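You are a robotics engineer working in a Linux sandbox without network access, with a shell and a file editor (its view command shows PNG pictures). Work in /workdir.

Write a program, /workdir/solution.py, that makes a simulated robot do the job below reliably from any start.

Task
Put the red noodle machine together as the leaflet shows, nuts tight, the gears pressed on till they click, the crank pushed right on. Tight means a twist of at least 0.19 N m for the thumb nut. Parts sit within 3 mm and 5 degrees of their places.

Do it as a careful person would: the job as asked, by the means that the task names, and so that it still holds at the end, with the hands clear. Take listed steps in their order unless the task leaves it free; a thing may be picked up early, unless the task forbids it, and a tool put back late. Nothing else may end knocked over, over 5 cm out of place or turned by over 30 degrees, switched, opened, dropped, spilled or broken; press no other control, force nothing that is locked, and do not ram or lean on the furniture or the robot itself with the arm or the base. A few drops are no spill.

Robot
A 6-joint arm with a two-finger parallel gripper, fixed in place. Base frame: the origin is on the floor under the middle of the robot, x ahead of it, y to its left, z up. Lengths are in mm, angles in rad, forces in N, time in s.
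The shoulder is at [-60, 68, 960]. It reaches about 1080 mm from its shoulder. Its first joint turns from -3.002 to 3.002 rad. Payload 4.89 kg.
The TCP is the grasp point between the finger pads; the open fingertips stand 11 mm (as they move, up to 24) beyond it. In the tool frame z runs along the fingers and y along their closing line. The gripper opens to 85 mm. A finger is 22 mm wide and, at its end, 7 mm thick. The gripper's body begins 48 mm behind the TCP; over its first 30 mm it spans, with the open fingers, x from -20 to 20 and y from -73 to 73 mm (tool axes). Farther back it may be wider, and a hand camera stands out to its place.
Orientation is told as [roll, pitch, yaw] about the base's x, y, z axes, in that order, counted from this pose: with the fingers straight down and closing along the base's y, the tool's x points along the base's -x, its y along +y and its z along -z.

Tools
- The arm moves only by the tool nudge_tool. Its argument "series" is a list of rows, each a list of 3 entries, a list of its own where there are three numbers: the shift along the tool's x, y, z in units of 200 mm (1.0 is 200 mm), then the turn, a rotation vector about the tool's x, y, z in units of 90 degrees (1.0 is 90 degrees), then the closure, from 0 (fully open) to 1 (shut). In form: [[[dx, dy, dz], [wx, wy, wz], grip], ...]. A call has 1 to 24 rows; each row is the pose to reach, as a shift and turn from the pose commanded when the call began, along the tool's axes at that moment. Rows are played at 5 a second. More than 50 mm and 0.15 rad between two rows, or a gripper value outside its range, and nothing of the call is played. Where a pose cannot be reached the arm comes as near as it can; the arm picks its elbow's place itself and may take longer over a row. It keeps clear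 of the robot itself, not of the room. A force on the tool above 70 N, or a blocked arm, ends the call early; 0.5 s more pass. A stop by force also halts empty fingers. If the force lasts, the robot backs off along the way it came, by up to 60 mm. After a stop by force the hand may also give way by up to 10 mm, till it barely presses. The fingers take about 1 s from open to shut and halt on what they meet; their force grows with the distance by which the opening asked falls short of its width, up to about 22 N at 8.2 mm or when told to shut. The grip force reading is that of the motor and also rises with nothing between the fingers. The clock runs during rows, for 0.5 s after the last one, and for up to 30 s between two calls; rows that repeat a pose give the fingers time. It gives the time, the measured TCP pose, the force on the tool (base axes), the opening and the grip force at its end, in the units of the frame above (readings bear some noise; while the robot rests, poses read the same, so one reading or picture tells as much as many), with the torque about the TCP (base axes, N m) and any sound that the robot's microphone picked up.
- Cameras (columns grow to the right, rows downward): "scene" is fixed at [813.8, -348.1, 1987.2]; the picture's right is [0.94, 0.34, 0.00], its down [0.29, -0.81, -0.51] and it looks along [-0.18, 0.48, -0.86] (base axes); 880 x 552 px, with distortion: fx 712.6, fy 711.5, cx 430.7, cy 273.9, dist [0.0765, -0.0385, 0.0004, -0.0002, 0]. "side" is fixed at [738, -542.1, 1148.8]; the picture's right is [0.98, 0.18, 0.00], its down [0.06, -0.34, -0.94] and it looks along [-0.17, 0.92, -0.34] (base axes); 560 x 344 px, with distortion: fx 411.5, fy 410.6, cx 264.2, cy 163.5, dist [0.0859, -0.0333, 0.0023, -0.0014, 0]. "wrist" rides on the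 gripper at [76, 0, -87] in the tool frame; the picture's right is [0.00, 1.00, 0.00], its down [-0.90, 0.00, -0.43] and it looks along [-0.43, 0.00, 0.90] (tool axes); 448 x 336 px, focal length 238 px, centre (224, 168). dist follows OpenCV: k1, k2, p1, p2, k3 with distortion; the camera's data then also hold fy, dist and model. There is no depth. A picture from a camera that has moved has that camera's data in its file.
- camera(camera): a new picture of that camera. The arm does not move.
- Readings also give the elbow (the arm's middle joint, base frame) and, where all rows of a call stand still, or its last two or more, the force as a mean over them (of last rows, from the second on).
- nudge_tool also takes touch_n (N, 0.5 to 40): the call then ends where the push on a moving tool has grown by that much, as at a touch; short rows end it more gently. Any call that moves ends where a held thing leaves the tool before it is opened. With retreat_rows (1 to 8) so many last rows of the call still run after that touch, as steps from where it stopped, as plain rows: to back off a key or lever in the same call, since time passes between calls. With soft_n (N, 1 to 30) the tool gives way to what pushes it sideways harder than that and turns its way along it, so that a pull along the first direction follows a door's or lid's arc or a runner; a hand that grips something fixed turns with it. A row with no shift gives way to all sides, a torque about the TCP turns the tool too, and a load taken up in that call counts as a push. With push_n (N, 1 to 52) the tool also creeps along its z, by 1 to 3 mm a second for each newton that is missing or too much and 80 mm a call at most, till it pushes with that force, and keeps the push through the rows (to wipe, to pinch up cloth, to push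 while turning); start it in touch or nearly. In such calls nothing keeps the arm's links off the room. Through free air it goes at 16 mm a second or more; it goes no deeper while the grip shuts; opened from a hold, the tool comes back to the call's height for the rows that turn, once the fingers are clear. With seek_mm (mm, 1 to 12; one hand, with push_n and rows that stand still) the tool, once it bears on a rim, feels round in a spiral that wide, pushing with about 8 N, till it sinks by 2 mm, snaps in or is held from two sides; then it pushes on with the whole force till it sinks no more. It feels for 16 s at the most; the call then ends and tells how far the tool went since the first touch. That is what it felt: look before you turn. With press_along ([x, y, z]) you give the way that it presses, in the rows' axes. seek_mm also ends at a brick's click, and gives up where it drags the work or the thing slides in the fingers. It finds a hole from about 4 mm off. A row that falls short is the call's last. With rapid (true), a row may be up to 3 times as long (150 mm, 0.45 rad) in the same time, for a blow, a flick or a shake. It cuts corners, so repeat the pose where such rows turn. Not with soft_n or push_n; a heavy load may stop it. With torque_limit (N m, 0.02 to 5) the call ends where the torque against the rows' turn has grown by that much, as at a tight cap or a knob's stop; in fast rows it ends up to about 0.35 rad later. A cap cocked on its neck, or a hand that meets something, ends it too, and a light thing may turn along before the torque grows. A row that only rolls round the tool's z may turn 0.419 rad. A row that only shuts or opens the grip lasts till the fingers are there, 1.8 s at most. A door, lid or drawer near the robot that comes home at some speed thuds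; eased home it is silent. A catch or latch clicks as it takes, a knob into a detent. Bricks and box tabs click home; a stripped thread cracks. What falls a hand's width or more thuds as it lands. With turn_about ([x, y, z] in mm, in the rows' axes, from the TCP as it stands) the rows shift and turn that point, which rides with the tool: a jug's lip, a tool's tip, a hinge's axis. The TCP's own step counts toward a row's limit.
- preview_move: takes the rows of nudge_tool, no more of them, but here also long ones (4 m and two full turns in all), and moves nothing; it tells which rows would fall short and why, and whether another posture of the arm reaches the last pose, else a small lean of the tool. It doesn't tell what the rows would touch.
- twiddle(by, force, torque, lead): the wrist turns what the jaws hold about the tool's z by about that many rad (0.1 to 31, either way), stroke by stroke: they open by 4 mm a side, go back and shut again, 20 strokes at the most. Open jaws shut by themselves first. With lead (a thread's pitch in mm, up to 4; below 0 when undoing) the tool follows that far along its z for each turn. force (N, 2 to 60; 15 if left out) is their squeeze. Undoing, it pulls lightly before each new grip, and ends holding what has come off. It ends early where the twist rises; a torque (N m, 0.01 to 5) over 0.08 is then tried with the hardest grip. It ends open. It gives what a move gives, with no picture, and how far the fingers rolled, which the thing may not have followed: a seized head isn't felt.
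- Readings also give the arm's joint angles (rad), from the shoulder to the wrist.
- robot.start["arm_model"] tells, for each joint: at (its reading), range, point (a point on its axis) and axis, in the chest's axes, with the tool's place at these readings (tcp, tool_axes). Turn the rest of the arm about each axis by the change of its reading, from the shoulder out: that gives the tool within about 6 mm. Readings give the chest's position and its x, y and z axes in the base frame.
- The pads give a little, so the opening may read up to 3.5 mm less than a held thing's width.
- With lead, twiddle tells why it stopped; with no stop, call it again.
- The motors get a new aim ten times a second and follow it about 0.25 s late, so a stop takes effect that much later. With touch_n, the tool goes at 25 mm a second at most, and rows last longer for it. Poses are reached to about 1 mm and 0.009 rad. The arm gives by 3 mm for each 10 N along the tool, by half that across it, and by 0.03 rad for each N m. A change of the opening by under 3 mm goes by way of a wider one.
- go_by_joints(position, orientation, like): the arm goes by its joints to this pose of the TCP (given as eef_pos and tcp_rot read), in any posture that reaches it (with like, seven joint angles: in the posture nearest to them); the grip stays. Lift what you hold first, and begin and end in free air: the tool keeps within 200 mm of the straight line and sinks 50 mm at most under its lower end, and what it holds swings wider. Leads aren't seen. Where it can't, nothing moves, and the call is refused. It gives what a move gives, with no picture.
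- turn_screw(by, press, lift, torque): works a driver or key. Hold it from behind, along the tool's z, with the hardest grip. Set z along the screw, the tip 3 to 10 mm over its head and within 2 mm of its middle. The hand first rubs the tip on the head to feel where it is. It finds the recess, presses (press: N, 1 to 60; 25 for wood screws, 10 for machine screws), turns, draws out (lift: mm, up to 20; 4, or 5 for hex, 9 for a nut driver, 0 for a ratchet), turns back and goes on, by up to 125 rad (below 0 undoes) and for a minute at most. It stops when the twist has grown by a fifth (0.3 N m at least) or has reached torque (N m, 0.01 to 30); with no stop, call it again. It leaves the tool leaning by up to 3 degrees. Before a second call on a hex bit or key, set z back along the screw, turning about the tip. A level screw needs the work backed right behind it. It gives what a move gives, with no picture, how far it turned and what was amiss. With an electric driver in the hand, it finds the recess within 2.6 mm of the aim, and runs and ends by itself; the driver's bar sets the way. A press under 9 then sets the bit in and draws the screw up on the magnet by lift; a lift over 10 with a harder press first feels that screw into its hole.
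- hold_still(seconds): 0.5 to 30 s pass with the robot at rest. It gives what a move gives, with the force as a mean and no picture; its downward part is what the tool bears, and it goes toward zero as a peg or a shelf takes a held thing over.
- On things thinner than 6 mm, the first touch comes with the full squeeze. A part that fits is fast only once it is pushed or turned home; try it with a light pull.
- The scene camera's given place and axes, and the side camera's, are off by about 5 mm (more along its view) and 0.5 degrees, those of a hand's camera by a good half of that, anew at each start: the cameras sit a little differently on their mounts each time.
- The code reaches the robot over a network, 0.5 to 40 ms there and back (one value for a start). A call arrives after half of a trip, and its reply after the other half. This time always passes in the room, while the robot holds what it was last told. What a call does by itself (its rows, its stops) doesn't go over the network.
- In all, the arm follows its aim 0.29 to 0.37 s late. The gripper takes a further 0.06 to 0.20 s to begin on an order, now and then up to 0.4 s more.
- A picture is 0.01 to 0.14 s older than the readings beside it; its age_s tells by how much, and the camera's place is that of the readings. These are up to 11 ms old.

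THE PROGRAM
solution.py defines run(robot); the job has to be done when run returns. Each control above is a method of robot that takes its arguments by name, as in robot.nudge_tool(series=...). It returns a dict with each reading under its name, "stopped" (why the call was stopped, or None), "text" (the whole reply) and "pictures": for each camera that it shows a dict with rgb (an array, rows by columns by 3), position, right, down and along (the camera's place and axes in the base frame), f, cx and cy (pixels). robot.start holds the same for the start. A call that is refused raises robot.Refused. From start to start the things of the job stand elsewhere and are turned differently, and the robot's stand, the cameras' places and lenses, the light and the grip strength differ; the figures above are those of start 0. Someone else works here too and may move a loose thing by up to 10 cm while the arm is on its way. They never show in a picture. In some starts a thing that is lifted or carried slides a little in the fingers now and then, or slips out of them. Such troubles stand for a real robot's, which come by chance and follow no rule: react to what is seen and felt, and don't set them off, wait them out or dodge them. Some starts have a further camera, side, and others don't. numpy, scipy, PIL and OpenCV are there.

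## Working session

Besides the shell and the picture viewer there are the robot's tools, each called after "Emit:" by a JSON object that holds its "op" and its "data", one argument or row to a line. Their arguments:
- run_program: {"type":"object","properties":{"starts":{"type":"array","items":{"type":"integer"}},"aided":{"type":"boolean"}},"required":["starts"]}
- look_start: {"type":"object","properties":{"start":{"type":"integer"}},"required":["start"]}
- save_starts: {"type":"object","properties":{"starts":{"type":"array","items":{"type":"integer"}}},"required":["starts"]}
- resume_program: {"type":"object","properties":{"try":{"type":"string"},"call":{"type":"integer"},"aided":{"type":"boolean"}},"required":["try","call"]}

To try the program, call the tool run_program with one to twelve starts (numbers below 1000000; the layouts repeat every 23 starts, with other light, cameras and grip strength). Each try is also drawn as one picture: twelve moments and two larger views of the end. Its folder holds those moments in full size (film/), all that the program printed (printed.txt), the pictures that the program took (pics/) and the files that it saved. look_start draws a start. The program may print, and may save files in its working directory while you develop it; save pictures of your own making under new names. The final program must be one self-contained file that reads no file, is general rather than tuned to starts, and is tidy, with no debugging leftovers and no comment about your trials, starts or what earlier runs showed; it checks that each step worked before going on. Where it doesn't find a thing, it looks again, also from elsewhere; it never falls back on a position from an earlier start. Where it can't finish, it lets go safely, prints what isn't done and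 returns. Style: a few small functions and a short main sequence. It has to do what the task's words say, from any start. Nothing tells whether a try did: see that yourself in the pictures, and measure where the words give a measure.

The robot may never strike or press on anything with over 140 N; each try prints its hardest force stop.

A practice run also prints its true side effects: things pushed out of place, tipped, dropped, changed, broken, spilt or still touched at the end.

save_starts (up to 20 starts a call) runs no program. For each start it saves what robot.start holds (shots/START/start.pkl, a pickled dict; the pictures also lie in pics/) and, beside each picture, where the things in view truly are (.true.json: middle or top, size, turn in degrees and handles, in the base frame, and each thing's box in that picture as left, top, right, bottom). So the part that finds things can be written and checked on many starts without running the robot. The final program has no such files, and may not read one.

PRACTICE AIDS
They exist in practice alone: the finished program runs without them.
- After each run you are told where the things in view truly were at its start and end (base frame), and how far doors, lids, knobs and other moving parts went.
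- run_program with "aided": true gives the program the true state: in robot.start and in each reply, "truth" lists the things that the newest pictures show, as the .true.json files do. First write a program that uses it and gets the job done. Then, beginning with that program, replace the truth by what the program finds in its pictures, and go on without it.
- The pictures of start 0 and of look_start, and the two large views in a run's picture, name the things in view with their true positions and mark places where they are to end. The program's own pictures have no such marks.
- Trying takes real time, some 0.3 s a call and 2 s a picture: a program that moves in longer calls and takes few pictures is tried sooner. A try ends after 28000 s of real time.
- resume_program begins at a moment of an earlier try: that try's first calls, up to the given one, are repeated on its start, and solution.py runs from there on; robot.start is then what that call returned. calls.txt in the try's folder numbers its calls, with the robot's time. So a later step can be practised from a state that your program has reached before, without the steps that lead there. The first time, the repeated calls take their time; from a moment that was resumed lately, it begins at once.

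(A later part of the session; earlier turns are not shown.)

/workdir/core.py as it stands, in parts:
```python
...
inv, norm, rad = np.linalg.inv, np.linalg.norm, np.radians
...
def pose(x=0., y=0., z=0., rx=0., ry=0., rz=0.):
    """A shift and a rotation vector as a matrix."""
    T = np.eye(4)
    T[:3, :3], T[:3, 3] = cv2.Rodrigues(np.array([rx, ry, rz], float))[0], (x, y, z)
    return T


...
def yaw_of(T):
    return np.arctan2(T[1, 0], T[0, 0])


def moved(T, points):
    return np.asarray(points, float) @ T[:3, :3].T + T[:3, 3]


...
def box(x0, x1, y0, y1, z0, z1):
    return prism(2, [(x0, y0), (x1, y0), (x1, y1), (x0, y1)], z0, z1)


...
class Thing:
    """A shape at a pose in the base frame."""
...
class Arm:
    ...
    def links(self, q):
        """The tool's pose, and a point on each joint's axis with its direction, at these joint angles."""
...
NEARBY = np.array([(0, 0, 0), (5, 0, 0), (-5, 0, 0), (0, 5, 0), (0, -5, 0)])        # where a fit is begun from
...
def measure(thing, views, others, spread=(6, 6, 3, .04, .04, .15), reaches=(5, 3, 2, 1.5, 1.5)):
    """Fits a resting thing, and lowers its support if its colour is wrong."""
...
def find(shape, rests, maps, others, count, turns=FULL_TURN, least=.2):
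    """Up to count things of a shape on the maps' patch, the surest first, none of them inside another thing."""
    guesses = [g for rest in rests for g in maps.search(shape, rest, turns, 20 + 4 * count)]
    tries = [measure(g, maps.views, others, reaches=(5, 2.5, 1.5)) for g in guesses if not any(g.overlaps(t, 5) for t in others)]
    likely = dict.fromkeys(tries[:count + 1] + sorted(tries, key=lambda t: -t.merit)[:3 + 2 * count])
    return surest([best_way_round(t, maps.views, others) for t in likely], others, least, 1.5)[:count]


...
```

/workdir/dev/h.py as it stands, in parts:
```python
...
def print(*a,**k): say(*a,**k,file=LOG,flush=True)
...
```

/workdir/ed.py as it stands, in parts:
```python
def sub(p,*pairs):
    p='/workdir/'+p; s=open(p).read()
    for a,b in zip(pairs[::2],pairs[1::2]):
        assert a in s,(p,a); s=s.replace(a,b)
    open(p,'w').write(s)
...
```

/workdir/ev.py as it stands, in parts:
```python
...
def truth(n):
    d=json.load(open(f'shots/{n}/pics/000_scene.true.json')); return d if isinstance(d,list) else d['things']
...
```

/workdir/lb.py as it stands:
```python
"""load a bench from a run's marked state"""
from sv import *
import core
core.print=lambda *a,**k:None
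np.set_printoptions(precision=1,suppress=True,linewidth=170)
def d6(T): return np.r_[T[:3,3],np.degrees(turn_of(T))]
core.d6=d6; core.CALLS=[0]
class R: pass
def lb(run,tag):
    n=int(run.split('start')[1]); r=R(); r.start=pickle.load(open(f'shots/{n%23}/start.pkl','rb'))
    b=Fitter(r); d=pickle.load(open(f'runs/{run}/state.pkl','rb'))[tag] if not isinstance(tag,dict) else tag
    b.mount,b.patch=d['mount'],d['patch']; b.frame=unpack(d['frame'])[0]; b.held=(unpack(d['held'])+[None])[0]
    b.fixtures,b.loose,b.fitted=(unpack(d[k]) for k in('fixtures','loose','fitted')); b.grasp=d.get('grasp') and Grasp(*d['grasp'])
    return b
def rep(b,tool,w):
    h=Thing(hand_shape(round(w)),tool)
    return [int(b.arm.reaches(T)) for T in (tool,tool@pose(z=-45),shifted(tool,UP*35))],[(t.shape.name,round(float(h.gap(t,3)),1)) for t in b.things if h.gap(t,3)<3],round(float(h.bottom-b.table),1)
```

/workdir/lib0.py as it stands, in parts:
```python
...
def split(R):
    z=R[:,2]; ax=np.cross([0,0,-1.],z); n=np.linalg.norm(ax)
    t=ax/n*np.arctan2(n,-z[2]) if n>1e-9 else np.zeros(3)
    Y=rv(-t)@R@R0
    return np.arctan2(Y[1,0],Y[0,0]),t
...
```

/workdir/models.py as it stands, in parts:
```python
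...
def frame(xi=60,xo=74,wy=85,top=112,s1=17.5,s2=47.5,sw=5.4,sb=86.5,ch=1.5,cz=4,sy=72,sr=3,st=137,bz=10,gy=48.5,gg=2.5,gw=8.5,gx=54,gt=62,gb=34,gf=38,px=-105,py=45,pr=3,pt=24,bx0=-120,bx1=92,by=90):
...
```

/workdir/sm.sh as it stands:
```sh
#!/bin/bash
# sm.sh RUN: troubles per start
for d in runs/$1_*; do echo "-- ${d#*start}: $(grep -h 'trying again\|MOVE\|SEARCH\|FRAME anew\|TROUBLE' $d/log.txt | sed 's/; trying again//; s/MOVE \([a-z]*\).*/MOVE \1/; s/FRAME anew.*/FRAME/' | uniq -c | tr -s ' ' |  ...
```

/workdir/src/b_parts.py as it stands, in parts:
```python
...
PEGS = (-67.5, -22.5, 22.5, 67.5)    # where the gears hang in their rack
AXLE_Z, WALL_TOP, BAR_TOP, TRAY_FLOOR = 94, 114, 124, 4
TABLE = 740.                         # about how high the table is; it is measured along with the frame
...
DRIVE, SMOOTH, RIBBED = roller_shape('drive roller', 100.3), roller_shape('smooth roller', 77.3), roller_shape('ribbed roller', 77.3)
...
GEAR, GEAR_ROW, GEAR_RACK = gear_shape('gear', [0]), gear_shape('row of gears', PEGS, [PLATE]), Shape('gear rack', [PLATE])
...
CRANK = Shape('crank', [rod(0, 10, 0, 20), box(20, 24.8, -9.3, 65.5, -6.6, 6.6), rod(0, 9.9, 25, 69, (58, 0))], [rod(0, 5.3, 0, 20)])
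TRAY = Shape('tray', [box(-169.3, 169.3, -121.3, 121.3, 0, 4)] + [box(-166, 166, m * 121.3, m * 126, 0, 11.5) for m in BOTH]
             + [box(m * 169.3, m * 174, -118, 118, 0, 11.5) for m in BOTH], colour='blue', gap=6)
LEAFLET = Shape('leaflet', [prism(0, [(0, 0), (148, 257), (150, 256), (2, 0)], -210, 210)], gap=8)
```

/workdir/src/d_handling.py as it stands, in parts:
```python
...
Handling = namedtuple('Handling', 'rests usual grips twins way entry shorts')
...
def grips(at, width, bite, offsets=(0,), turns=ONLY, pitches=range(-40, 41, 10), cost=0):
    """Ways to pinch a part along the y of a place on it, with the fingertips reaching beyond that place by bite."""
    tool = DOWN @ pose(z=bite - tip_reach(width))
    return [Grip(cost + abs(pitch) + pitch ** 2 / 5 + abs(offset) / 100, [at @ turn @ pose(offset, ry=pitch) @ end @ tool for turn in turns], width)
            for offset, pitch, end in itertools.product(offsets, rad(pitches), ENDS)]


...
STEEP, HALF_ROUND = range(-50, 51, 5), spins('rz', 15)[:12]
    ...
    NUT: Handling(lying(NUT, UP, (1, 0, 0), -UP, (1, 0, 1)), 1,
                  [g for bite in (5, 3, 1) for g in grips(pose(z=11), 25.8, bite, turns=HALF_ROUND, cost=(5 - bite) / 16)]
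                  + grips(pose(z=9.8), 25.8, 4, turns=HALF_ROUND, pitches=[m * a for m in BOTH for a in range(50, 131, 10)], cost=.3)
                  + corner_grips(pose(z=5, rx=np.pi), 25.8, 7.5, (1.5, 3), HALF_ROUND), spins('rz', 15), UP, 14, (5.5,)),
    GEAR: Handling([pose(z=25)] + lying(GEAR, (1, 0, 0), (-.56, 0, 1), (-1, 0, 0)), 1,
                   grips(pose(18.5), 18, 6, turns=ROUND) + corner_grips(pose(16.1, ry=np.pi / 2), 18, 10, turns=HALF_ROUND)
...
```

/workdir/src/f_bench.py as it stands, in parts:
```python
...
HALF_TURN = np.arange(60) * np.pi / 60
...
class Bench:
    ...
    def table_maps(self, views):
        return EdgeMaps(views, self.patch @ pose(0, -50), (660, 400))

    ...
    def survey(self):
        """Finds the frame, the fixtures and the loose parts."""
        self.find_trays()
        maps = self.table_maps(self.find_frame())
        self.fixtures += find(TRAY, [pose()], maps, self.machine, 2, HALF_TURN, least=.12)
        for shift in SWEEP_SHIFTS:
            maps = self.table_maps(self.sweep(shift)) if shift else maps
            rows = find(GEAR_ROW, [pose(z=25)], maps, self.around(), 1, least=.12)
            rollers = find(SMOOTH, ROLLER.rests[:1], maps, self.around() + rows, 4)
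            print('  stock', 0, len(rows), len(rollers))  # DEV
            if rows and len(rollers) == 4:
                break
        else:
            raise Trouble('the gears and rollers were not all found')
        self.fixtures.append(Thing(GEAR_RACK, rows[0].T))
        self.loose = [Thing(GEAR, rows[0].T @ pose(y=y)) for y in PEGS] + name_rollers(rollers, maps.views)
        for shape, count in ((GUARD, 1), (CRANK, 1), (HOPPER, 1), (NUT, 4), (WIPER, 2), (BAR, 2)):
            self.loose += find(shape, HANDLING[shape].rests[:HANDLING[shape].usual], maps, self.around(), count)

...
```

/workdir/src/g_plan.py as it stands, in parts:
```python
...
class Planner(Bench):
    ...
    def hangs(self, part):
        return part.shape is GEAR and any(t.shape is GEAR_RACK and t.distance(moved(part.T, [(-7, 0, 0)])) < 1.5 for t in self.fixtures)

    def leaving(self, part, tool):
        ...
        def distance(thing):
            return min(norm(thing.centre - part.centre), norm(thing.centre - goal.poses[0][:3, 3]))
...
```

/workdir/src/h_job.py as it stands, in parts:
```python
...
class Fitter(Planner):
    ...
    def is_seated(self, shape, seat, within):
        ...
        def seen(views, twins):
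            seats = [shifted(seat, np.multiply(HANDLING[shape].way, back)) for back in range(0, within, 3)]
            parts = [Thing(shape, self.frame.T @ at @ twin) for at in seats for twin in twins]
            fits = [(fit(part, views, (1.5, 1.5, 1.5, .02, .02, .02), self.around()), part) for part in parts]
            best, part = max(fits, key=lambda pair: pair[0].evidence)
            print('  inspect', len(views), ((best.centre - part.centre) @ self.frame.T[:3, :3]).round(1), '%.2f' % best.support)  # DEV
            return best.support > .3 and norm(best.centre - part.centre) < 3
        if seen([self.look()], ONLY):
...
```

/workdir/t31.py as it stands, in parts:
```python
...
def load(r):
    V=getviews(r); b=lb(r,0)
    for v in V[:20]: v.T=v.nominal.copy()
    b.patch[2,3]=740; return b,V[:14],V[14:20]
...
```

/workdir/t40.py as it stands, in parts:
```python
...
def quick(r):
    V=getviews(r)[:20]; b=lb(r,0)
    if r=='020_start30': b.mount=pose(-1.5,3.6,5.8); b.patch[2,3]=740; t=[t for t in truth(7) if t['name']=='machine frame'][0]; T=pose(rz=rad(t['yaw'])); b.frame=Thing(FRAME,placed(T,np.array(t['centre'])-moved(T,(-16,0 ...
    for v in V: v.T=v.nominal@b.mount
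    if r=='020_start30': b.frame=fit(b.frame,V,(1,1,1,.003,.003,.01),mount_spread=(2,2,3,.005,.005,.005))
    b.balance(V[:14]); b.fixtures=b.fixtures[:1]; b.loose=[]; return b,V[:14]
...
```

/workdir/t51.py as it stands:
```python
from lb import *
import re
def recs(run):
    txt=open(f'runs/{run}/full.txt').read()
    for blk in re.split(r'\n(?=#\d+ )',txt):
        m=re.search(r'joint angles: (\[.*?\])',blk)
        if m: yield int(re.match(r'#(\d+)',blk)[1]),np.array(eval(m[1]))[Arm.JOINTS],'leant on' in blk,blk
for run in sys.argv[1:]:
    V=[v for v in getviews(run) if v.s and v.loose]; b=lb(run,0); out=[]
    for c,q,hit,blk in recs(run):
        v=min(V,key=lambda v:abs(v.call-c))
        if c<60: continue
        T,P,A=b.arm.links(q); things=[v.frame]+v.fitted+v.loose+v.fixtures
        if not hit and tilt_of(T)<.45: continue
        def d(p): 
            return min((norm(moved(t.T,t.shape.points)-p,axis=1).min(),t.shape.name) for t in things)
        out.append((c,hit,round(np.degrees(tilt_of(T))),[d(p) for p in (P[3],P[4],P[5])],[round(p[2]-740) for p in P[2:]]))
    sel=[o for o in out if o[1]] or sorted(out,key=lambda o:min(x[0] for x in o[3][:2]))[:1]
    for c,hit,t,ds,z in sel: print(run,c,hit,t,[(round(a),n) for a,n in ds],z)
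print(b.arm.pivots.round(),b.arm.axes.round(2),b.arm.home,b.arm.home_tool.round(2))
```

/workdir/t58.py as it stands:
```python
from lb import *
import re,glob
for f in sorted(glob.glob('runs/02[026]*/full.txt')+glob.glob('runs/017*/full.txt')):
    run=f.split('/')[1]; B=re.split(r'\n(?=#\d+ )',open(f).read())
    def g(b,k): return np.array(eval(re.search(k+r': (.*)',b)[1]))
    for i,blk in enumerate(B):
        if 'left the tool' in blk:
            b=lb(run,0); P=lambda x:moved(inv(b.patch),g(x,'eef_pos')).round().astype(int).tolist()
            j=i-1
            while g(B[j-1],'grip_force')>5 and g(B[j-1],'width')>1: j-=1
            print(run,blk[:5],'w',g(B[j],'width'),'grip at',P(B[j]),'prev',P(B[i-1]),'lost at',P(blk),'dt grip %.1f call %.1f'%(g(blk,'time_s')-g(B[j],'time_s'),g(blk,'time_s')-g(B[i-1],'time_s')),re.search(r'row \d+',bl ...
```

```bash
cd /workdir && ./sm.sh 026
```

```text
-- 46:  1 the wiper did not go in| 1 the part slipped out of the fingers| 1 SEARCH #422 bar None [-104. 269. 82.] up [-0.94 -0.01 -0.33] 0.22 156 > 0.02 -258| 1 SEARCH #435 bar None [-79. 190. 6.] up [-0. 1. -0.02] 0.19 139 > 0.20 170| 1 SEARCH #492 bar 0 [-71. 188. 22.] up [-0.05 0.03 1. ] 0.04 432 > 0.18 181| 1 SEARCH #505 bar 0 [104. 196. -7.] up [0.01 0.02 1. ] 0.03 401 > 0.13 183| 1 SEARCH #561 bar 50 [290. 160. 22.] up [0. 0.04 1. ] 0.18 304 > 0.13 202| 1 SEARCH #574 bar 50 [201. 193. 21.] up [0. 0. 1.] 0.21 252 > 0.14 230| 1 SEARCH #630 bar -50 [242. 180. 15.] up [ 0. 1. -0.09] 0.25 747 > 0.21 == 7 call 395 cpu 122
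-- 47:  1 there is no good way to grip the drive roller| 1 the bar is not where it was| 1 SEARCH #325 bar None [ 87. 178. 18.] up [-0. -0.03 1. ] 0.17 186 > 0.14 139| 1 SEARCH #382 bar 0 [-430. 208. -5.] up [ 0.02 -0.04 1. ] 0.02 430 > 0.09 -39| 1 SEARCH #395 bar 0 [ 90. -243. 10.] up [-0. 1. -0.04] 0.19 174 > 0.29 230| 1 SEARCH #451 bar 50 [ 19. -234. 11.] up [-0. 1. -0.04] 0.19 269 > 0.26 98| 1 SEARCH #507 bar -50 [ -21. -228. 11.] up [ 0. 1. -0.03] 0.21 204 > 0.24 168| 1 SEARCH #520 bar -50 [380. 172. 12.] up [ 0.03 1. -0.09] 0.24 198 > 0.18 131| 1 TROUBLE no bar was found| == 7 call 290 cpu 179
-- 48:  1 the wiper did not go in| 2 there is no good way to grip the thumb nut| 1 SEARCH #565 thumb nut None [-184. 151. 11.] up [ 0. -0. 1.] 0.76 149 > 0.70 113| 1 TROUBLE there is no good way to grip the thumb nut| == 11 call 534 cpu 148
-- 49:  1 the fingers did not close on the drive roller| 1 the drive roller cannot be gripped as it lies| 2 there is no good way to grip the drive roller| 1 SEARCH #183 drive roller None [-200. 10. 24.] up [-0. -0. 1.] 0.31 141 > 0.24 61| 1 SEARCH #239 drive roller 0 [297. -9. 24.] up [-0. 0. 1.] 0.32 54 > 0.40 98| 1 the bar is not where it was| 1 SEARCH #428 bar None [ 28. 206. -10.] up [-0. 0.04 1. ] 0.15 270 > 0.09 57| 1 SEARCH #441 bar None [29. 63. 20.] up [-0.02 0.06 1. ] 0.15 251 > 0.19 12| 1 SEARCH #498 bar 0 [-208. -21. 22.] up [0. 0.01 1. ] 0.58 657 > 0.70 565| 1 MOVE guard| 1 the crank is  == 18h call 1447 cpu 938
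-- 50:  1 there is no good way to grip the drive roller| 1 the part slipped out of the fingers| 1 SEARCH #556 thumb nut 0 [-691. 143. 26.] up [ 0.97 -0.17 0.14] 0.32 16 > 0.18 7| 1 SEARCH #570 thumb nut 0 [451. 335. 29.] up [ 0.69 -0.12 0.72] 0.28 12 > 0.03 -82| 1 TROUBLE no thumb nut was found| == 11 call 485 cpu 185
-- 51:  1 there is no good way to grip the drive roller| 2 the fingers met something at the thumb nut| 3 the fingers did not close on the thumb nut| 1 the part slipped out of the fingers| 1 SEARCH #565 thumb nut None [-164. 91. 8.] up [ 0.03 0.01 -1. ] 0.65 167 > 0.72 143| 1 MOVE thumb| 1 the fingers met something at the thumb nut| 1 MOVE thumb| 1 the fingers met something at the thumb nut| 1 MOVE thumb| 4 the gear is not where it was| 1 SEARCH #760 gear None [-272. 16. 33.] up [-0.04 -1. -0.09] 0.42 88 > 0.45 92| 1 the part slipped out of the fingers| 1 SEARCH #809 gear None [-103. 33. 5.] up [-0.53 == 12h call 776 cpu 351
-- 52:  == 19 call 788 cpu 162
-- 53:  1 the wiper did not go in| == 19 call 828 cpu 154
-- 54:  1 there is no good way to grip the drive roller| 1 the thumb nut is not where it was| 1 SEARCH #486 thumb nut None [-250. 71. 11.] up [-0. -0. 1.] 0.80 174 > 0.81 147| 2 the guard did not go in| 1 MOVE crank| == 19 call 1015 cpu 278
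-- 55:  1 the drive roller did not go in| 1 the gear is not where it was| 1 SEARCH #714 gear None [-300. 7. 25.] up [ 0.03 0.74 -0.67] 0.49 115 > 0.48 79| 1 the part slipped out of the fingers| 1 TROUBLE no guard was found| == 16h call 768 cpu 194
-- 56:  1 the ribbed roller is not in its seat| 7 the ribbed roller did not go in| 1 TROUBLE the ribbed roller could not be put in| == 4h call 771 cpu 136
-- 57:  1 the part slipped out of the fingers| 1 SEARCH #138 wiper None [289. -40. 22.] up [-0.01 0. 1. ] 0.73 397 > 0.68 308| 1 the ribbed roller is not in its seat| 1 SEARCH #443 ribbed roller 50 [-558. 210. 60.] up [ 0.27 -0.25 0.93] 0.28 50 > 0.11 -146| 1 SEARCH #503 ribbed roller -50 [-532. 225. -30.] up [ 0.03 -0.47 0.88] 0.27 38 > 0.23 -26| 1 TROUBLE no ribbed roller was found| == 5h call 298 cpu 151
```

```bash
cd /workdir && export OMP_NUM_THREADS=1 OPENBLAS_NUM_THREADS=1; python3 t51.py 026_start51; python3 t58.py; cat t40.py; cat dev/h.py; cat sv.py; cat mv.py
```

```text
026_start51 919 True 24 [(154, 'thumb nut'), (160, 'thumb nut'), (117, 'leaflet')] [357, 254, 254, 192]
026_start51 920 True 24 [(162, 'thumb nut'), (168, 'thumb nut'), (123, 'leaflet')] [362, 265, 265, 204]
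026_start51 932 True 23 [(151, 'thumb nut'), (157, 'thumb nut'), (114, 'leaflet')] [354, 250, 250, 187]
026_start51 933 True 24 [(153, 'thumb nut'), (157, 'thumb nut'), (115, 'leaflet')] [351, 250, 250, 188]
026_start51 934 True 24 [(152, 'thumb nut'), (157, 'thumb nut'), (115, 'leaflet')] [351, 249, 249, 187]
026_start51 945 True 23 [(148, 'thumb nut'), (155, 'thumb nut'), (112, 'leaflet')] [354, 246, 246, 183]
026_start51 946 True 23 [(144, 'thumb nut'), (148, 'thumb nut'), (106, 'leaflet')] [337, 233, 233, 170]
026_start51 947 True 23 [(144, 'thumb nut'), (147, 'thumb nut'), (106, 'leaflet')] [337, 232, 232, 169]
026_start51 949 True 24 [(142, 'thumb nut'), (146, 'thumb nut'), (106, 'leaflet')] [338, 231, 231, 169]
026_start51 950 True 23 [(161, 'thumb nut'), (165, 'thumb nut'), (117, 'leaflet')] [350, 258, 258, 194]
026_start51 962 True 48 [(397, 'tray'), (467, 'tray'), (378, 'tray')] [508, 305, 305, 177]
026_start51 964 True 49 [(409, 'tray'), (478, 'tray'), (386, 'tray')] [511, 319, 319, 191]
[[  60.   -0.  960.]
 [ 166.   88.  960.]
 [  14.   67. 1377.]
 [ 261. -233. 1329.]
 [ 359. -152. 1329.]
 [ 422. -230. 1229.]] [[ 0.   0.   1. ]
 [ 0.8  0.6  0. ]
 [ 0.8  0.6  0. ]
 [-0.8 -0.6  0. ]
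 [-0.6  0.8  0. ]
 [ 0.   0.  -1. ]] [-0.9 -0.2  1.9  1.7  1.6 -0.9] [[  -1.    -0.     0.   422.5]
 [  -0.     1.     0.  -229.6]
 [   0.     0.    -1.  1087.1]
 [   0.     0.     0.     1. ]]
022_start36 #272  w 14.1 grip at [-251, 2, 44] prev [-251, 2, 44] lost at [-251, 2, 77] dt grip 2.3 call 2.3 row 7 yaw -0.003 -0.003 frame [ 1. 51. 68.]
022_start41 #687  w 21.2 grip at [-471, 52, 124] prev [-471, 52, 158] lost at [-267, 80, 252] dt grip 6.1 call 2.9 row 10 yaw -2.789 -3.051 frame [13. 76. 68.]
022_start45 #348  w 25.5 grip at [-81, 191, 30] prev [-81, 191, 65] lost at [-71, 189, 191] dt grip 5.3 call 2.3 row 8 yaw -0.201 -0.461 frame [74. 99. 68.]
026_start46 #360  w 14.4 grip at [-263, -33, 45] prev [-262, -32, 80] lost at [-63, 139, 185] dt grip 8.4 call 5.3 row 19 yaw 0.792 -0.834 frame [-69.  56.  68.]
026_start50 #360  w 25.6 grip at [-141, 126, 29] prev [7, 105, 189] lost at [92, 93, 189] dt grip 12.1 call 3.2 row 14 yaw -1.037 0.455 frame [25. 56. 68.]
026_start51 #780  w 17.7 grip at [-262, 7, 50] prev [5, -114, 141] lost at [7, -72, 186] dt grip 9.7 call 1.7 row 5 yaw -0.234 -0.262 frame [-12.  22.  68.]
026_start55 #769  w 20.8 grip at [-500, 117, 121] prev [-500, 117, 157] lost at [-55, 93, 299] dt grip 7.8 call 4.8 row 19 yaw -1.192 0.393 frame [ 7. 10. 68.]
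026_start57 #77 n w 4.1 grip at [290, -41, 48] prev [290, -41, 48] lost at [289, -40, 81] dt grip 2.3 call 2.3 row 7 yaw -2.435 -2.435 frame [-33. -40.  68.]
from lb import *
import glob
def quick(r):
    V=getviews(r)[:20]; b=lb(r,0)
    if r=='020_start30': b.mount=pose(-1.5,3.6,5.8); b.patch[2,3]=740; t=[t for t in truth(7) if t['name']=='machine frame'][0]; T=pose(rz=rad(t['yaw'])); b.frame=Thing(FRAME,placed(T,np.array(t['centre'])-moved(T,(-16,0,68))))
    for v in V: v.T=v.nominal@b.mount
    if r=='020_start30': b.frame=fit(b.frame,V,(1,1,1,.003,.003,.01),mount_spread=(2,2,3,.005,.005,.005))
    b.balance(V[:14]); b.fixtures=b.fixtures[:1]; b.loose=[]; return b,V[:14]
if __name__=='__main__':
  for r in [x[5:] for g in sys.argv[1:] for x in sorted(glob.glob('runs/'+g))]:
    b,V=quick(r); n=int(r.split('start')[1]); g=np.mean([q['centre'] for q in truth(n%23) if q['name']=='gear'],0); cy=[t['yaw'] for t in truth(n%23) if t['name']=='crank'][0]
    T=pose(rz=rad(cy+90)); T=placed(T,g-moved(T,(6,0,0))); maps=b.table_maps(V); t=measure(Thing(GEAR_ROW,T),V,b.around())
    G=maps.search(GEAR_ROW,pose(z=25),HALF_TURN,24); k=np.argmin([norm(x.centre-t.centre) for x in G])
    print(n,'true %.2f %d'%(t.support,t.evidence),(t.T-T)[:3,3].round(),'guess',k,d6(inv(T)@G[k].T).round()[[0,1,5]],[(d6(inv(T)@t.T).round()[[0,1,2,5]].tolist(),float(round(t.support,2)),round(t.evidence)) for t in find(GEAR_ROW,[pose(z=25)],maps,b.around(),2,HALF_TURN,least=0)],flush=True)
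import pickle,os,time,re
np.set_printoptions(precision=2,suppress=True,linewidth=170)
SH={k:v for k,v in globals().items() if isinstance(v,Shape)}; NM={v:k for k,v in SH.items()}
CALLS=[0]; VIEWS=open('views.pkl','wb')
FULL=open('full.txt','w'); KEYS=set()
LOG=open('log.txt','w'); say=print
def print(*a,**k): say(*a,**k,file=LOG,flush=True)
class Spy:
    def __init__(s,r,R=None):
        s.r=r; s.start=r.start; s.Refused=r.Refused
        if R: s.start={**r.start,**r.hold_still(seconds=.5)}; R['call']+=1
    def __getattr__(s,k):
        def f(**a):
            CALLS[0]+=1; rep=getattr(s.r,k)(**a)
            if k!='camera':
                FULL.write(f'#{CALLS[0]} {k} '+str({x:y for x,y in a.items() if x!='series'})+'\n'+rep['text']+'\n'+str([x for x in rep if x not in KEYS])+'\n'); KEYS.update(rep)
                extra=[l for l in rep['text'].split('\n') if l.split(':')[0] not in('time_s','eef_pos','tcp_rot','force','ft_torque','width','grip_force','joint angles','elbow','chest position','chest axes','truth')]
                extra=re.sub(r'joints allow[^]]*]|; the commanded pose now lies.*got|the force on the tool changed by as much as was asked','',' '.join(extra))
                if rep.get("stopped") or k not in("nudge_tool","hold_still") or any(w in extra for w in('heard','short','seek','felt')): print(f'   #{CALLS[0]} {k}',{x:y for x,y in a.items() if x not in('series','press_along')},'F',np.array(rep['force']),'w',rep['width'],'|',extra[:400])
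            return rep
        return f
def pack(ts): return [(NM[t.shape],t.T) for t in ts if t]
def unpack(l): return [Thing(SH[k],T) for k,T in l]
def state(b): return dict(gain=b.gain,mount=b.mount,patch=b.patch.copy(),frame=pack([b.frame]),held=pack([b.held]),fixtures=pack(b.fixtures),loose=pack(b.loose),fitted=pack(b.fitted),closure=b.arm.closure,grasp=b.grasp and tuple(b.grasp),source=b.source)
def restore(b,d):
    b.gain=d.get('gain',1.); b.mount,b.patch,b.arm.closure=d['mount'],d['patch'],d['closure']; b.frame=unpack(d['frame'])[0]; b.held=(unpack(d['held'])+[None])[0]; b.arm.least_width=b.held and 1.5
    b.grasp,b.source=d.get('grasp') and Grasp(*d['grasp']),d.get('source')
    b.fixtures,b.loose,b.fitted=(unpack(d[k]) for k in('fixtures','loose','fitted'))
SAVED={}
def mark(b,tag):
    SAVED[tag]=dict(state(b),call=CALLS[0]); pickle.dump(SAVED,open('state.pkl','wb')); print(f'== {tag} call {CALLS[0]} cpu {time.process_time():.0f}')
def d6(T): return np.r_[T[:3,3],np.degrees(turn_of(T))]
_look=Bench.look
def look(b):
    b.arm.rest(); pic=b.arm.picture(); v=View(pic,b.gain).on_hand(b.arm.T,b.arm.width,b.mount)
    pickle.dump(dict(call=CALLS[0],pic=pic,T=b.arm.T,width=b.arm.width,state=state(b) if b.frame else None),VIEWS); VIEWS.flush(); return v
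Bench.look=look
_fit=fit; LAST=[None]
def fit(*a,**k): LAST[0]=_fit(*a,**k); return LAST[0]
def dump(): say('cpu',round(time.process_time()))
def wrapm(name,before,after):
    f=getattr(Bench,name)
    def g(b,*a,**k):
        x=before(b,*a); r=f(b,*a,**k); after(b,x,*a); return r
    setattr(Bench,name,g)
"""python3 sv.py run 'calls' [cols] [scale] [overlay 0/1] [crop x0,y0,x1,y1]: views of a run with the state drawn in"""
from ev import *
import core
from mont import mont
SH={k:v for k,v in vars(core).items() if isinstance(v,Shape)}
def unpack(l): return [Thing(SH[k],T) for k,T in l]
def getviews(run):
    f=open(f'runs/{run}/views.pkl','rb'); L=[]; out=[]
    while f.peek(1):
        x=pickle.load(f); L+=x if isinstance(x,list) else [x]
    for l in L:
        s=l['state']; v=View(l['pic'],s.get('gain',1.) if s else 1.).on_hand(l['T'],l['width'],s['mount'] if s else np.eye(4)); v.call=l['call']; v.s=s; v.width=l['width']
        if s:
            v.frame=unpack(s['frame'])[0]; v.held=[t.carried(l['T']) for t in unpack(s['held'])]; v.fitted=[t.carried(v.frame.T) for t in unpack(s['fitted'])]; v.loose=unpack(s['loose']); v.fixtures=unpack(s['fixtures'])
        out.append(v)
    return out
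if __name__=='__main__':
    a=sys.argv+[None]*5; V=getviews(a[1]); calls=eval(a[2]); sc=float(a[4] or 1); ims=[]; N=[]
    for c in calls:
        v=min(V,key=lambda v:abs(v.call-c)); o=a[5] or '1'
        im=draw(v,[] if o=='0' or not v.s else v.held if o=='h' else v.held+[v.frame]+v.fitted+v.loose+v.fixtures,sc)
        if a[6]: x0,y0,x1,y1=(int(k*sc) for k in eval(a[6])); im=im[y0:y1,x0:x1]
        ims.append(im[::-1,::-1]); N.append(v.call)
    mont(ims,N,'v/a.png',int(a[3] or 3),1)
"""python3 mv.py '[(run,call,overlay)]' cols scale: views of several runs"""
import glob
from sv import *
ims=[];N=[];C={}
for r,c,o in eval(sys.argv[1]):
    r=r if isinstance(r,str) else sorted(glob.glob(f'runs/*_start{r}'))[-1][5:]
    V=C.setdefault(r,None) or getviews(r); C[r]=V; v=min(V,key=lambda v:abs(v.call-c))
    ims.append(draw(v,[] if not o or not v.s else v.held+v.loose+v.fixtures+([v.frame]+v.fitted)*(o>1),float(sys.argv[3]))[::-1,::-1]); N.append(f'{r[9:]}#{v.call}')
mont(ims,N,'v/a.png',int(sys.argv[2]),1)
```

```bash
cd /workdir && export OMP_NUM_THREADS=1 OPENBLAS_NUM_THREADS=1; grep -A14 '^#919 ' runs/026_start51/full.txt | cut -c1-500; cat > t62.py <<'E'
from lb import *
import re
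exec(open('t51.py').read().split('for run in')[0])
run='026_start51'; b=lb(run,0); P=inv(b.patch)
print('leaflet',d6(P@b.fixtures[0].T),'frame',d6(P@b.frame.T))
for c,q,hit,blk in recs(run):
    if hit:
        T,Pv,A=b.arm.links(q); print(c,[moved(P,p).round().astype(int).tolist() for p in (*Pv[2:],moved(T,(0,0,-242)),T[:3,3])],'fore axis',(A[2]@b.patch[:3,:3]).round(2))
for t in truth(51%23): print(t['name'],moved(P,t['centre']).round(),t.get('size'),t.get('yaw'))
E
python3 t62.py
```

```text
#919 nudge_tool {'touch_n': 6}
time_s: 2304.1
eef_pos: [882.0, -466.5, 802.1]
tcp_rot: [0.019, 0.412, 1.812]
force: [0.7, 1.2, 0.5]
ft_torque: [-0.01, -0.02, 0.02]
width: 45.2
grip_force: 0.1
joint angles: [-0.585, 1.243, 0.0, 0.593, 2.135, 1.862, -2.435]
elbow: [402.1, -218.7, 1099.6]
joints allow a turn about the tool's z of: [5.411, -0.524]
the forearm leant on something, up to 46 N
chest position: [-1.3, 0.3, 960.1]
chest axes: [[1.0, -0.0001, 0.0014], [0.0001, 1.0, -0.0004], [-0.0014, 0.0004, 1.0]]
hardest press of base, trunk or arm so far: 46 N
leaflet [  36.3 -239.4    6.6    0.3    0.5 -178.5] frame [-8.  38.   0.   0.1  0.  75.9]
919 [[20, 250, 357], [-195, -62, 254], [-91, -134, 254], [-185, -219, 192], [-145, -212, 284], [-241, -229, 62]] fore axis [ 0.8 -0.6 -0. ]
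920 [[20, 252, 363], [-196, -61, 266], [-91, -133, 266], [-185, -219, 204], [-146, -212, 296], [-242, -229, 75]] fore axis [ 0.8 -0.6  0. ]
932 [[19, 249, 354], [-196, -62, 250], [-92, -134, 250], [-186, -219, 187], [-146, -213, 279], [-241, -228, 57]] fore axis [ 0.8 -0.6  0. ]
933 [[17, 249, 351], [-200, -61, 250], [-96, -134, 250], [-190, -219, 188], [-150, -212, 280], [-246, -230, 58]] fore axis [ 0.8 -0.6  0. ]
934 [[17, 249, 351], [-200, -61, 249], [-96, -134, 249], [-190, -219, 187], [-150, -212, 279], [-246, -229, 57]] fore axis [ 0.8 -0.6  0. ]
945 [[19, 249, 354], [-195, -62, 247], [-91, -134, 247], [-184, -219, 183], [-145, -213, 275], [-239, -228, 53]] fore axis [ 0.8 -0.6  0. ]
946 [[13, 246, 337], [-204, -63, 233], [-100, -136, 233], [-194, -221, 170], [-155, -214, 262], [-250, -230, 40]] fore axis [ 0.8 -0.6  0. ]
947 [[13, 246, 337], [-204, -63, 232], [-100, -136, 232], [-194, -220, 169], [-155, -214, 261], [-250, -229, 39]] fore axis [ 0.8 -0.6  0. ]
949 [[13, 247, 338], [-203, -62, 231], [-99, -135, 231], [-194, -220, 169], [-154, -213, 261], [-250, -229, 39]] fore axis [ 0.8 -0.6 -0. ]
950 [[17, 249, 350], [-201, -64, 258], [-97, -136, 258], [-191, -221, 194], [-152, -215, 286], [-246, -229, 64]] fore axis [ 0.8 -0.6 -0. ]
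962 [[465, 365, 508], [698, 125, 305], [789, 213, 305], [769, 156, 177], [844, 156, 244], [663, 156, 83]] fore axis [0.7 0.7 0. ]
964 [[463, 367, 511], [700, 121, 320], [792, 209, 320], [770, 153, 192], [846, 153, 257], [663, 153, 98]] fore axis [0.7 0.7 0. ]
machine frame [-11.  23.  68.] [212.0, 180.0, 137.0] 167.0
roller wiper [300. -53.  22.] [118.0, 4.0, 32.0] -88.0
roller wiper [301. -87.  22.] [118.0, 4.0, 32.0] -88.0
drive roller [295.  36.  24.] [28.0, 28.0, 192.0] 2.0
smooth roller [306. 130.  24.] [28.0, 28.0, 169.0] 2.0
ribbed roller [307. -12.  24.] [28.0, 28.0, 169.0] 2.0
ribbed roller [306.  83.  24.] [28.0, 28.0, 169.0] 2.0
bearing bar [-193.  -27.   22.] [14.0, 168.0, 35.0] -90.0
bearing bar [-237.  -26.   22.] [14.0, 168.0, 35.0] -90.0
hopper [ 301. -142.   24.] [153.0, 48.0, 40.0] -88.0
gear guard [-381.   19.   55.] [35.0, 128.0, 103.0] -90.0
crank [-371. -125.   14.] [78.0, 20.0, 70.0] 0.0
gear [-297.   63.   25.] [29.0, 29.0, 20.0] -142.0
gear [-298.   18.   25.] [29.0, 29.0, 20.0] -142.0
gear [-298.  -27.   25.] [29.0, 29.0, 20.0] -142.0
gear [-299.  -72.   25.] [29.0, 29.0, 20.0] -141.0
```

```bash
cd /workdir && ls runs/026_start51 runs/026_start51/film; python3 -c "
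import pickle
s=pickle.load(open('shots/5/start.pkl','rb')); print({k:v['position'] for k,v in s['pictures'].items()})"; grep -B3 -A12 '^#9[34][24] ' runs/026_start51/full.txt | grep 'leant\|^#'
```

```text
runs/026_start51:
calls.txt
film
film.png
full.txt
log.txt
pics
printed.txt
solution.py
state.pkl
views.pkl

runs/026_start51/film:
00_0s.png
01_29s.png
02_101s.png
03_183s.png
04_290s.png
05_451s.png
06_681s.png
07_1143s.png
08_1437s.png
09_1691s.png
10_2139s.png
11_2442s.png
{'scene': array([ 384. , -924.8, 1597.8]), 'wrist': array([ 345.7, -230.4, 1173.2]), 'side': array([   26.9, -1362.9,  1382.7])}
#932 nudge_tool {'touch_n': 6}
the forearm leant on something, up to 34 N
['the forearm leant on something, up to 78 N']
#934 nudge_tool {}
the forearm leant on something, up to 5 N
#944 nudge_tool {}
```

View /workdir/runs/026_start51/film/10_2139s.png

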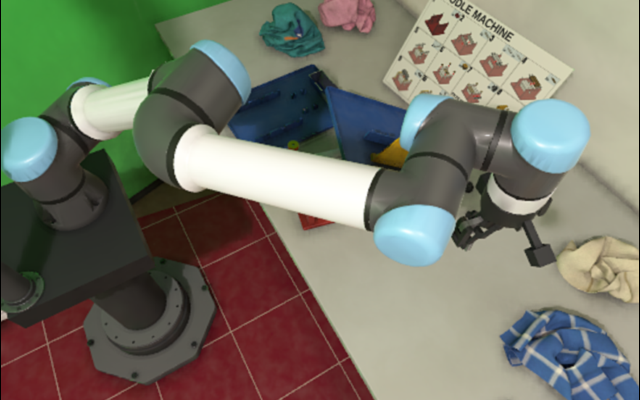

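```bash
cd /workdir && export OMP_NUM_THREADS=1 OPENBLAS_NUM_THREADS=1; cat > e1.py <<'E'
from ed import *
sub('src/b_parts.py',"box(-166, 166, m * 121.3, m * 126, 0, 11.5)","box(-166, 166, m * 121.3, m * 126, 0, 13.8)",
 "box(m * 169.3, m * 174, -118, 118, 0, 11.5)","box(m * 169.3, m * 174.4, -118, 118, 0, 13.8)")
sub('src/d_handling.py',"for bite in (5, 3, 1) for g in grips(pose(z=11), 25.8, bite, turns=HALF_ROUND, cost=(5 - bite) / 16)]",
 "for bite, cost in ((5, 0), (3, .12), (1, .25), (-.5, .5)) for g in grips(pose(z=11), 25.8, bite, turns=HALF_ROUND, cost=cost)]")
sub('src/h_job.py',"best.support > .3 and norm","best.support > (.2 if shape is RIBBED else .3) and norm")
sub('src/g_plan.py',"""        return part.shape is GEAR and any(t.shape is GEAR_RACK and t.distance(moved(part.T, [(-7, 0, 0)])) < 1.5 for t in self.fixtures)
""","""        return part.shape is GEAR and abs(part.T[2, 0]) < .15 and abs(part.T[2, 3] - self.table - PEG_Z) < 2.8
""")
sub('src/b_parts.py',"AXLE_Z, WALL_TOP, BAR_TOP, TRAY_FLOOR = 94, 114, 124, 4","AXLE_Z, WALL_TOP, BAR_TOP, TRAY_FLOOR, PEG_Z = 94, 114, 124, 4, 25")
sub('src/d_handling.py',"GEAR: Handling([pose(z=25)]","GEAR: Handling([pose(z=PEG_Z)]")
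sub('src/f_bench.py',"find(GEAR_ROW, [pose(z=25)]","find(GEAR_ROW, [pose(z=PEG_Z)]")
E
python3 e1.py; python3 build.py; cat > t63.py <<'E'
from t40 import *
for r in [x[5:] for g in sys.argv[1:] for x in sorted(glob.glob('runs/'+g))]:
    b,V=quick(r); P=inv(b.patch); n=int(r[9:]); maps=b.table_maps(V)
    ts=find(TRAY,[pose()],maps,b.machine,2,HALF_TURN,least=.12); o=[]
    for t in ts:
        flat=Thing(TRAY,pose(*t.T[:2,3],b.table,rz=yaw_of(t.T)))
        f=max((measure(Thing(TRAY,flat.T@pose(*by)),V,b.machine,(4,4,.01,1e-4,1e-4,.03)) for by in NEARBY),key=lambda t:t.evidence)
        o.append(f'{d6(inv(f.T)@t.T).round(1)} {t.support:.2f}/{t.evidence:.0f} > {f.support:.2f}/{f.evidence:.0f}')
    print(n,*o,flush=True)
E
(python3 t63.py "026_start4*" > o1.txt &) ; python3 t63.py "026_start5*"; cat o1.txt
```

```text
50 [ 5.9  0.2 -1.   0.5 -0.   0. ] 0.27/260 > 0.25/242 [-0.  -0.1 -0.4 -1.   0.2  0. ] 0.28/190 > 0.27/146
51 [-0.1  0.1 -0.5  0.2  0.   0.1] 0.35/331 > 0.34/312 [ 0.  -0.5 -1.4 -1.  -0.   0.1] 0.33/178 > 0.29/122
52 [ 0.1 -0.1 -0.7 -0.2  0.2  0. ] 0.18/285 > 0.19/244 [-0.2  0.3 -0.5  1.3 -0.4  0.1] 0.23/205 > 0.22/145
53 [-0.1 -0.1 -0.7 -0.3 -0.2  0.1] 0.26/415 > 0.25/402 [-0.1  3.8 -0.9 -1.4 -0.2  0.3] 0.25/290 > 0.25/220
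54 [-0.1  0.  -0.4  0.  -0.2  0. ] 0.34/378 > 0.34/368 [ 0.2 -0.2 -0.5 -0.8  0.3  0. ] 0.30/273 > 0.29/233
55 [ 0.2 -0.3 -0.1 -0.9  0.2 -0. ] 0.42/286 > 0.39/258 [ 0.   0.  -0.4  0.2 -0.1  0. ] 0.37/342 > 0.38/329
56 [ 0.5 -0.1 -0.2 -0.6  0.4  0. ] 0.25/276 > 0.24/221 [ 5.6  0.1 -1.   0.5 -0.1  0. ] 0.25/205 > 0.14/109
57 [-0.2  0.4  0.7  1.1 -0.1  0. ] 0.28/357 > 0.26/275 [-0.1  0.3  0.4 -0.1  0.2 -0.1] 0.24/233 > 0.21/246
46 [-5.8 -0.4 -1.6 -0.5  0.2  0. ] 0.30/359 > 0.27/228 [-5.7  0.2 -0.8 -0.8  0.   0.1] 0.25/197 > 0.21/115
47 [-0.1  0.3  0.9  1.   0.1  0.1] 0.44/395 > 0.39/294 [-0.  -0.1 -0.7 -0.3  0.   0. ] 0.27/285 > 0.27/254
48 [ 0.2 -0.1 -0.8 -0.7  0.2  0. ] 0.28/346 > 0.26/267 [ 5.3  0.3 -0.   1.1 -0.7 -0.1] 0.32/212 > 0.28/140
49 [-0.  -0.   0.3  0.9  0.   0. ] 0.38/479 > 0.36/388 [ 0.1 -0.  -0.4 -0.   0.1  0. ] 0.32/439 > 0.30/428
```

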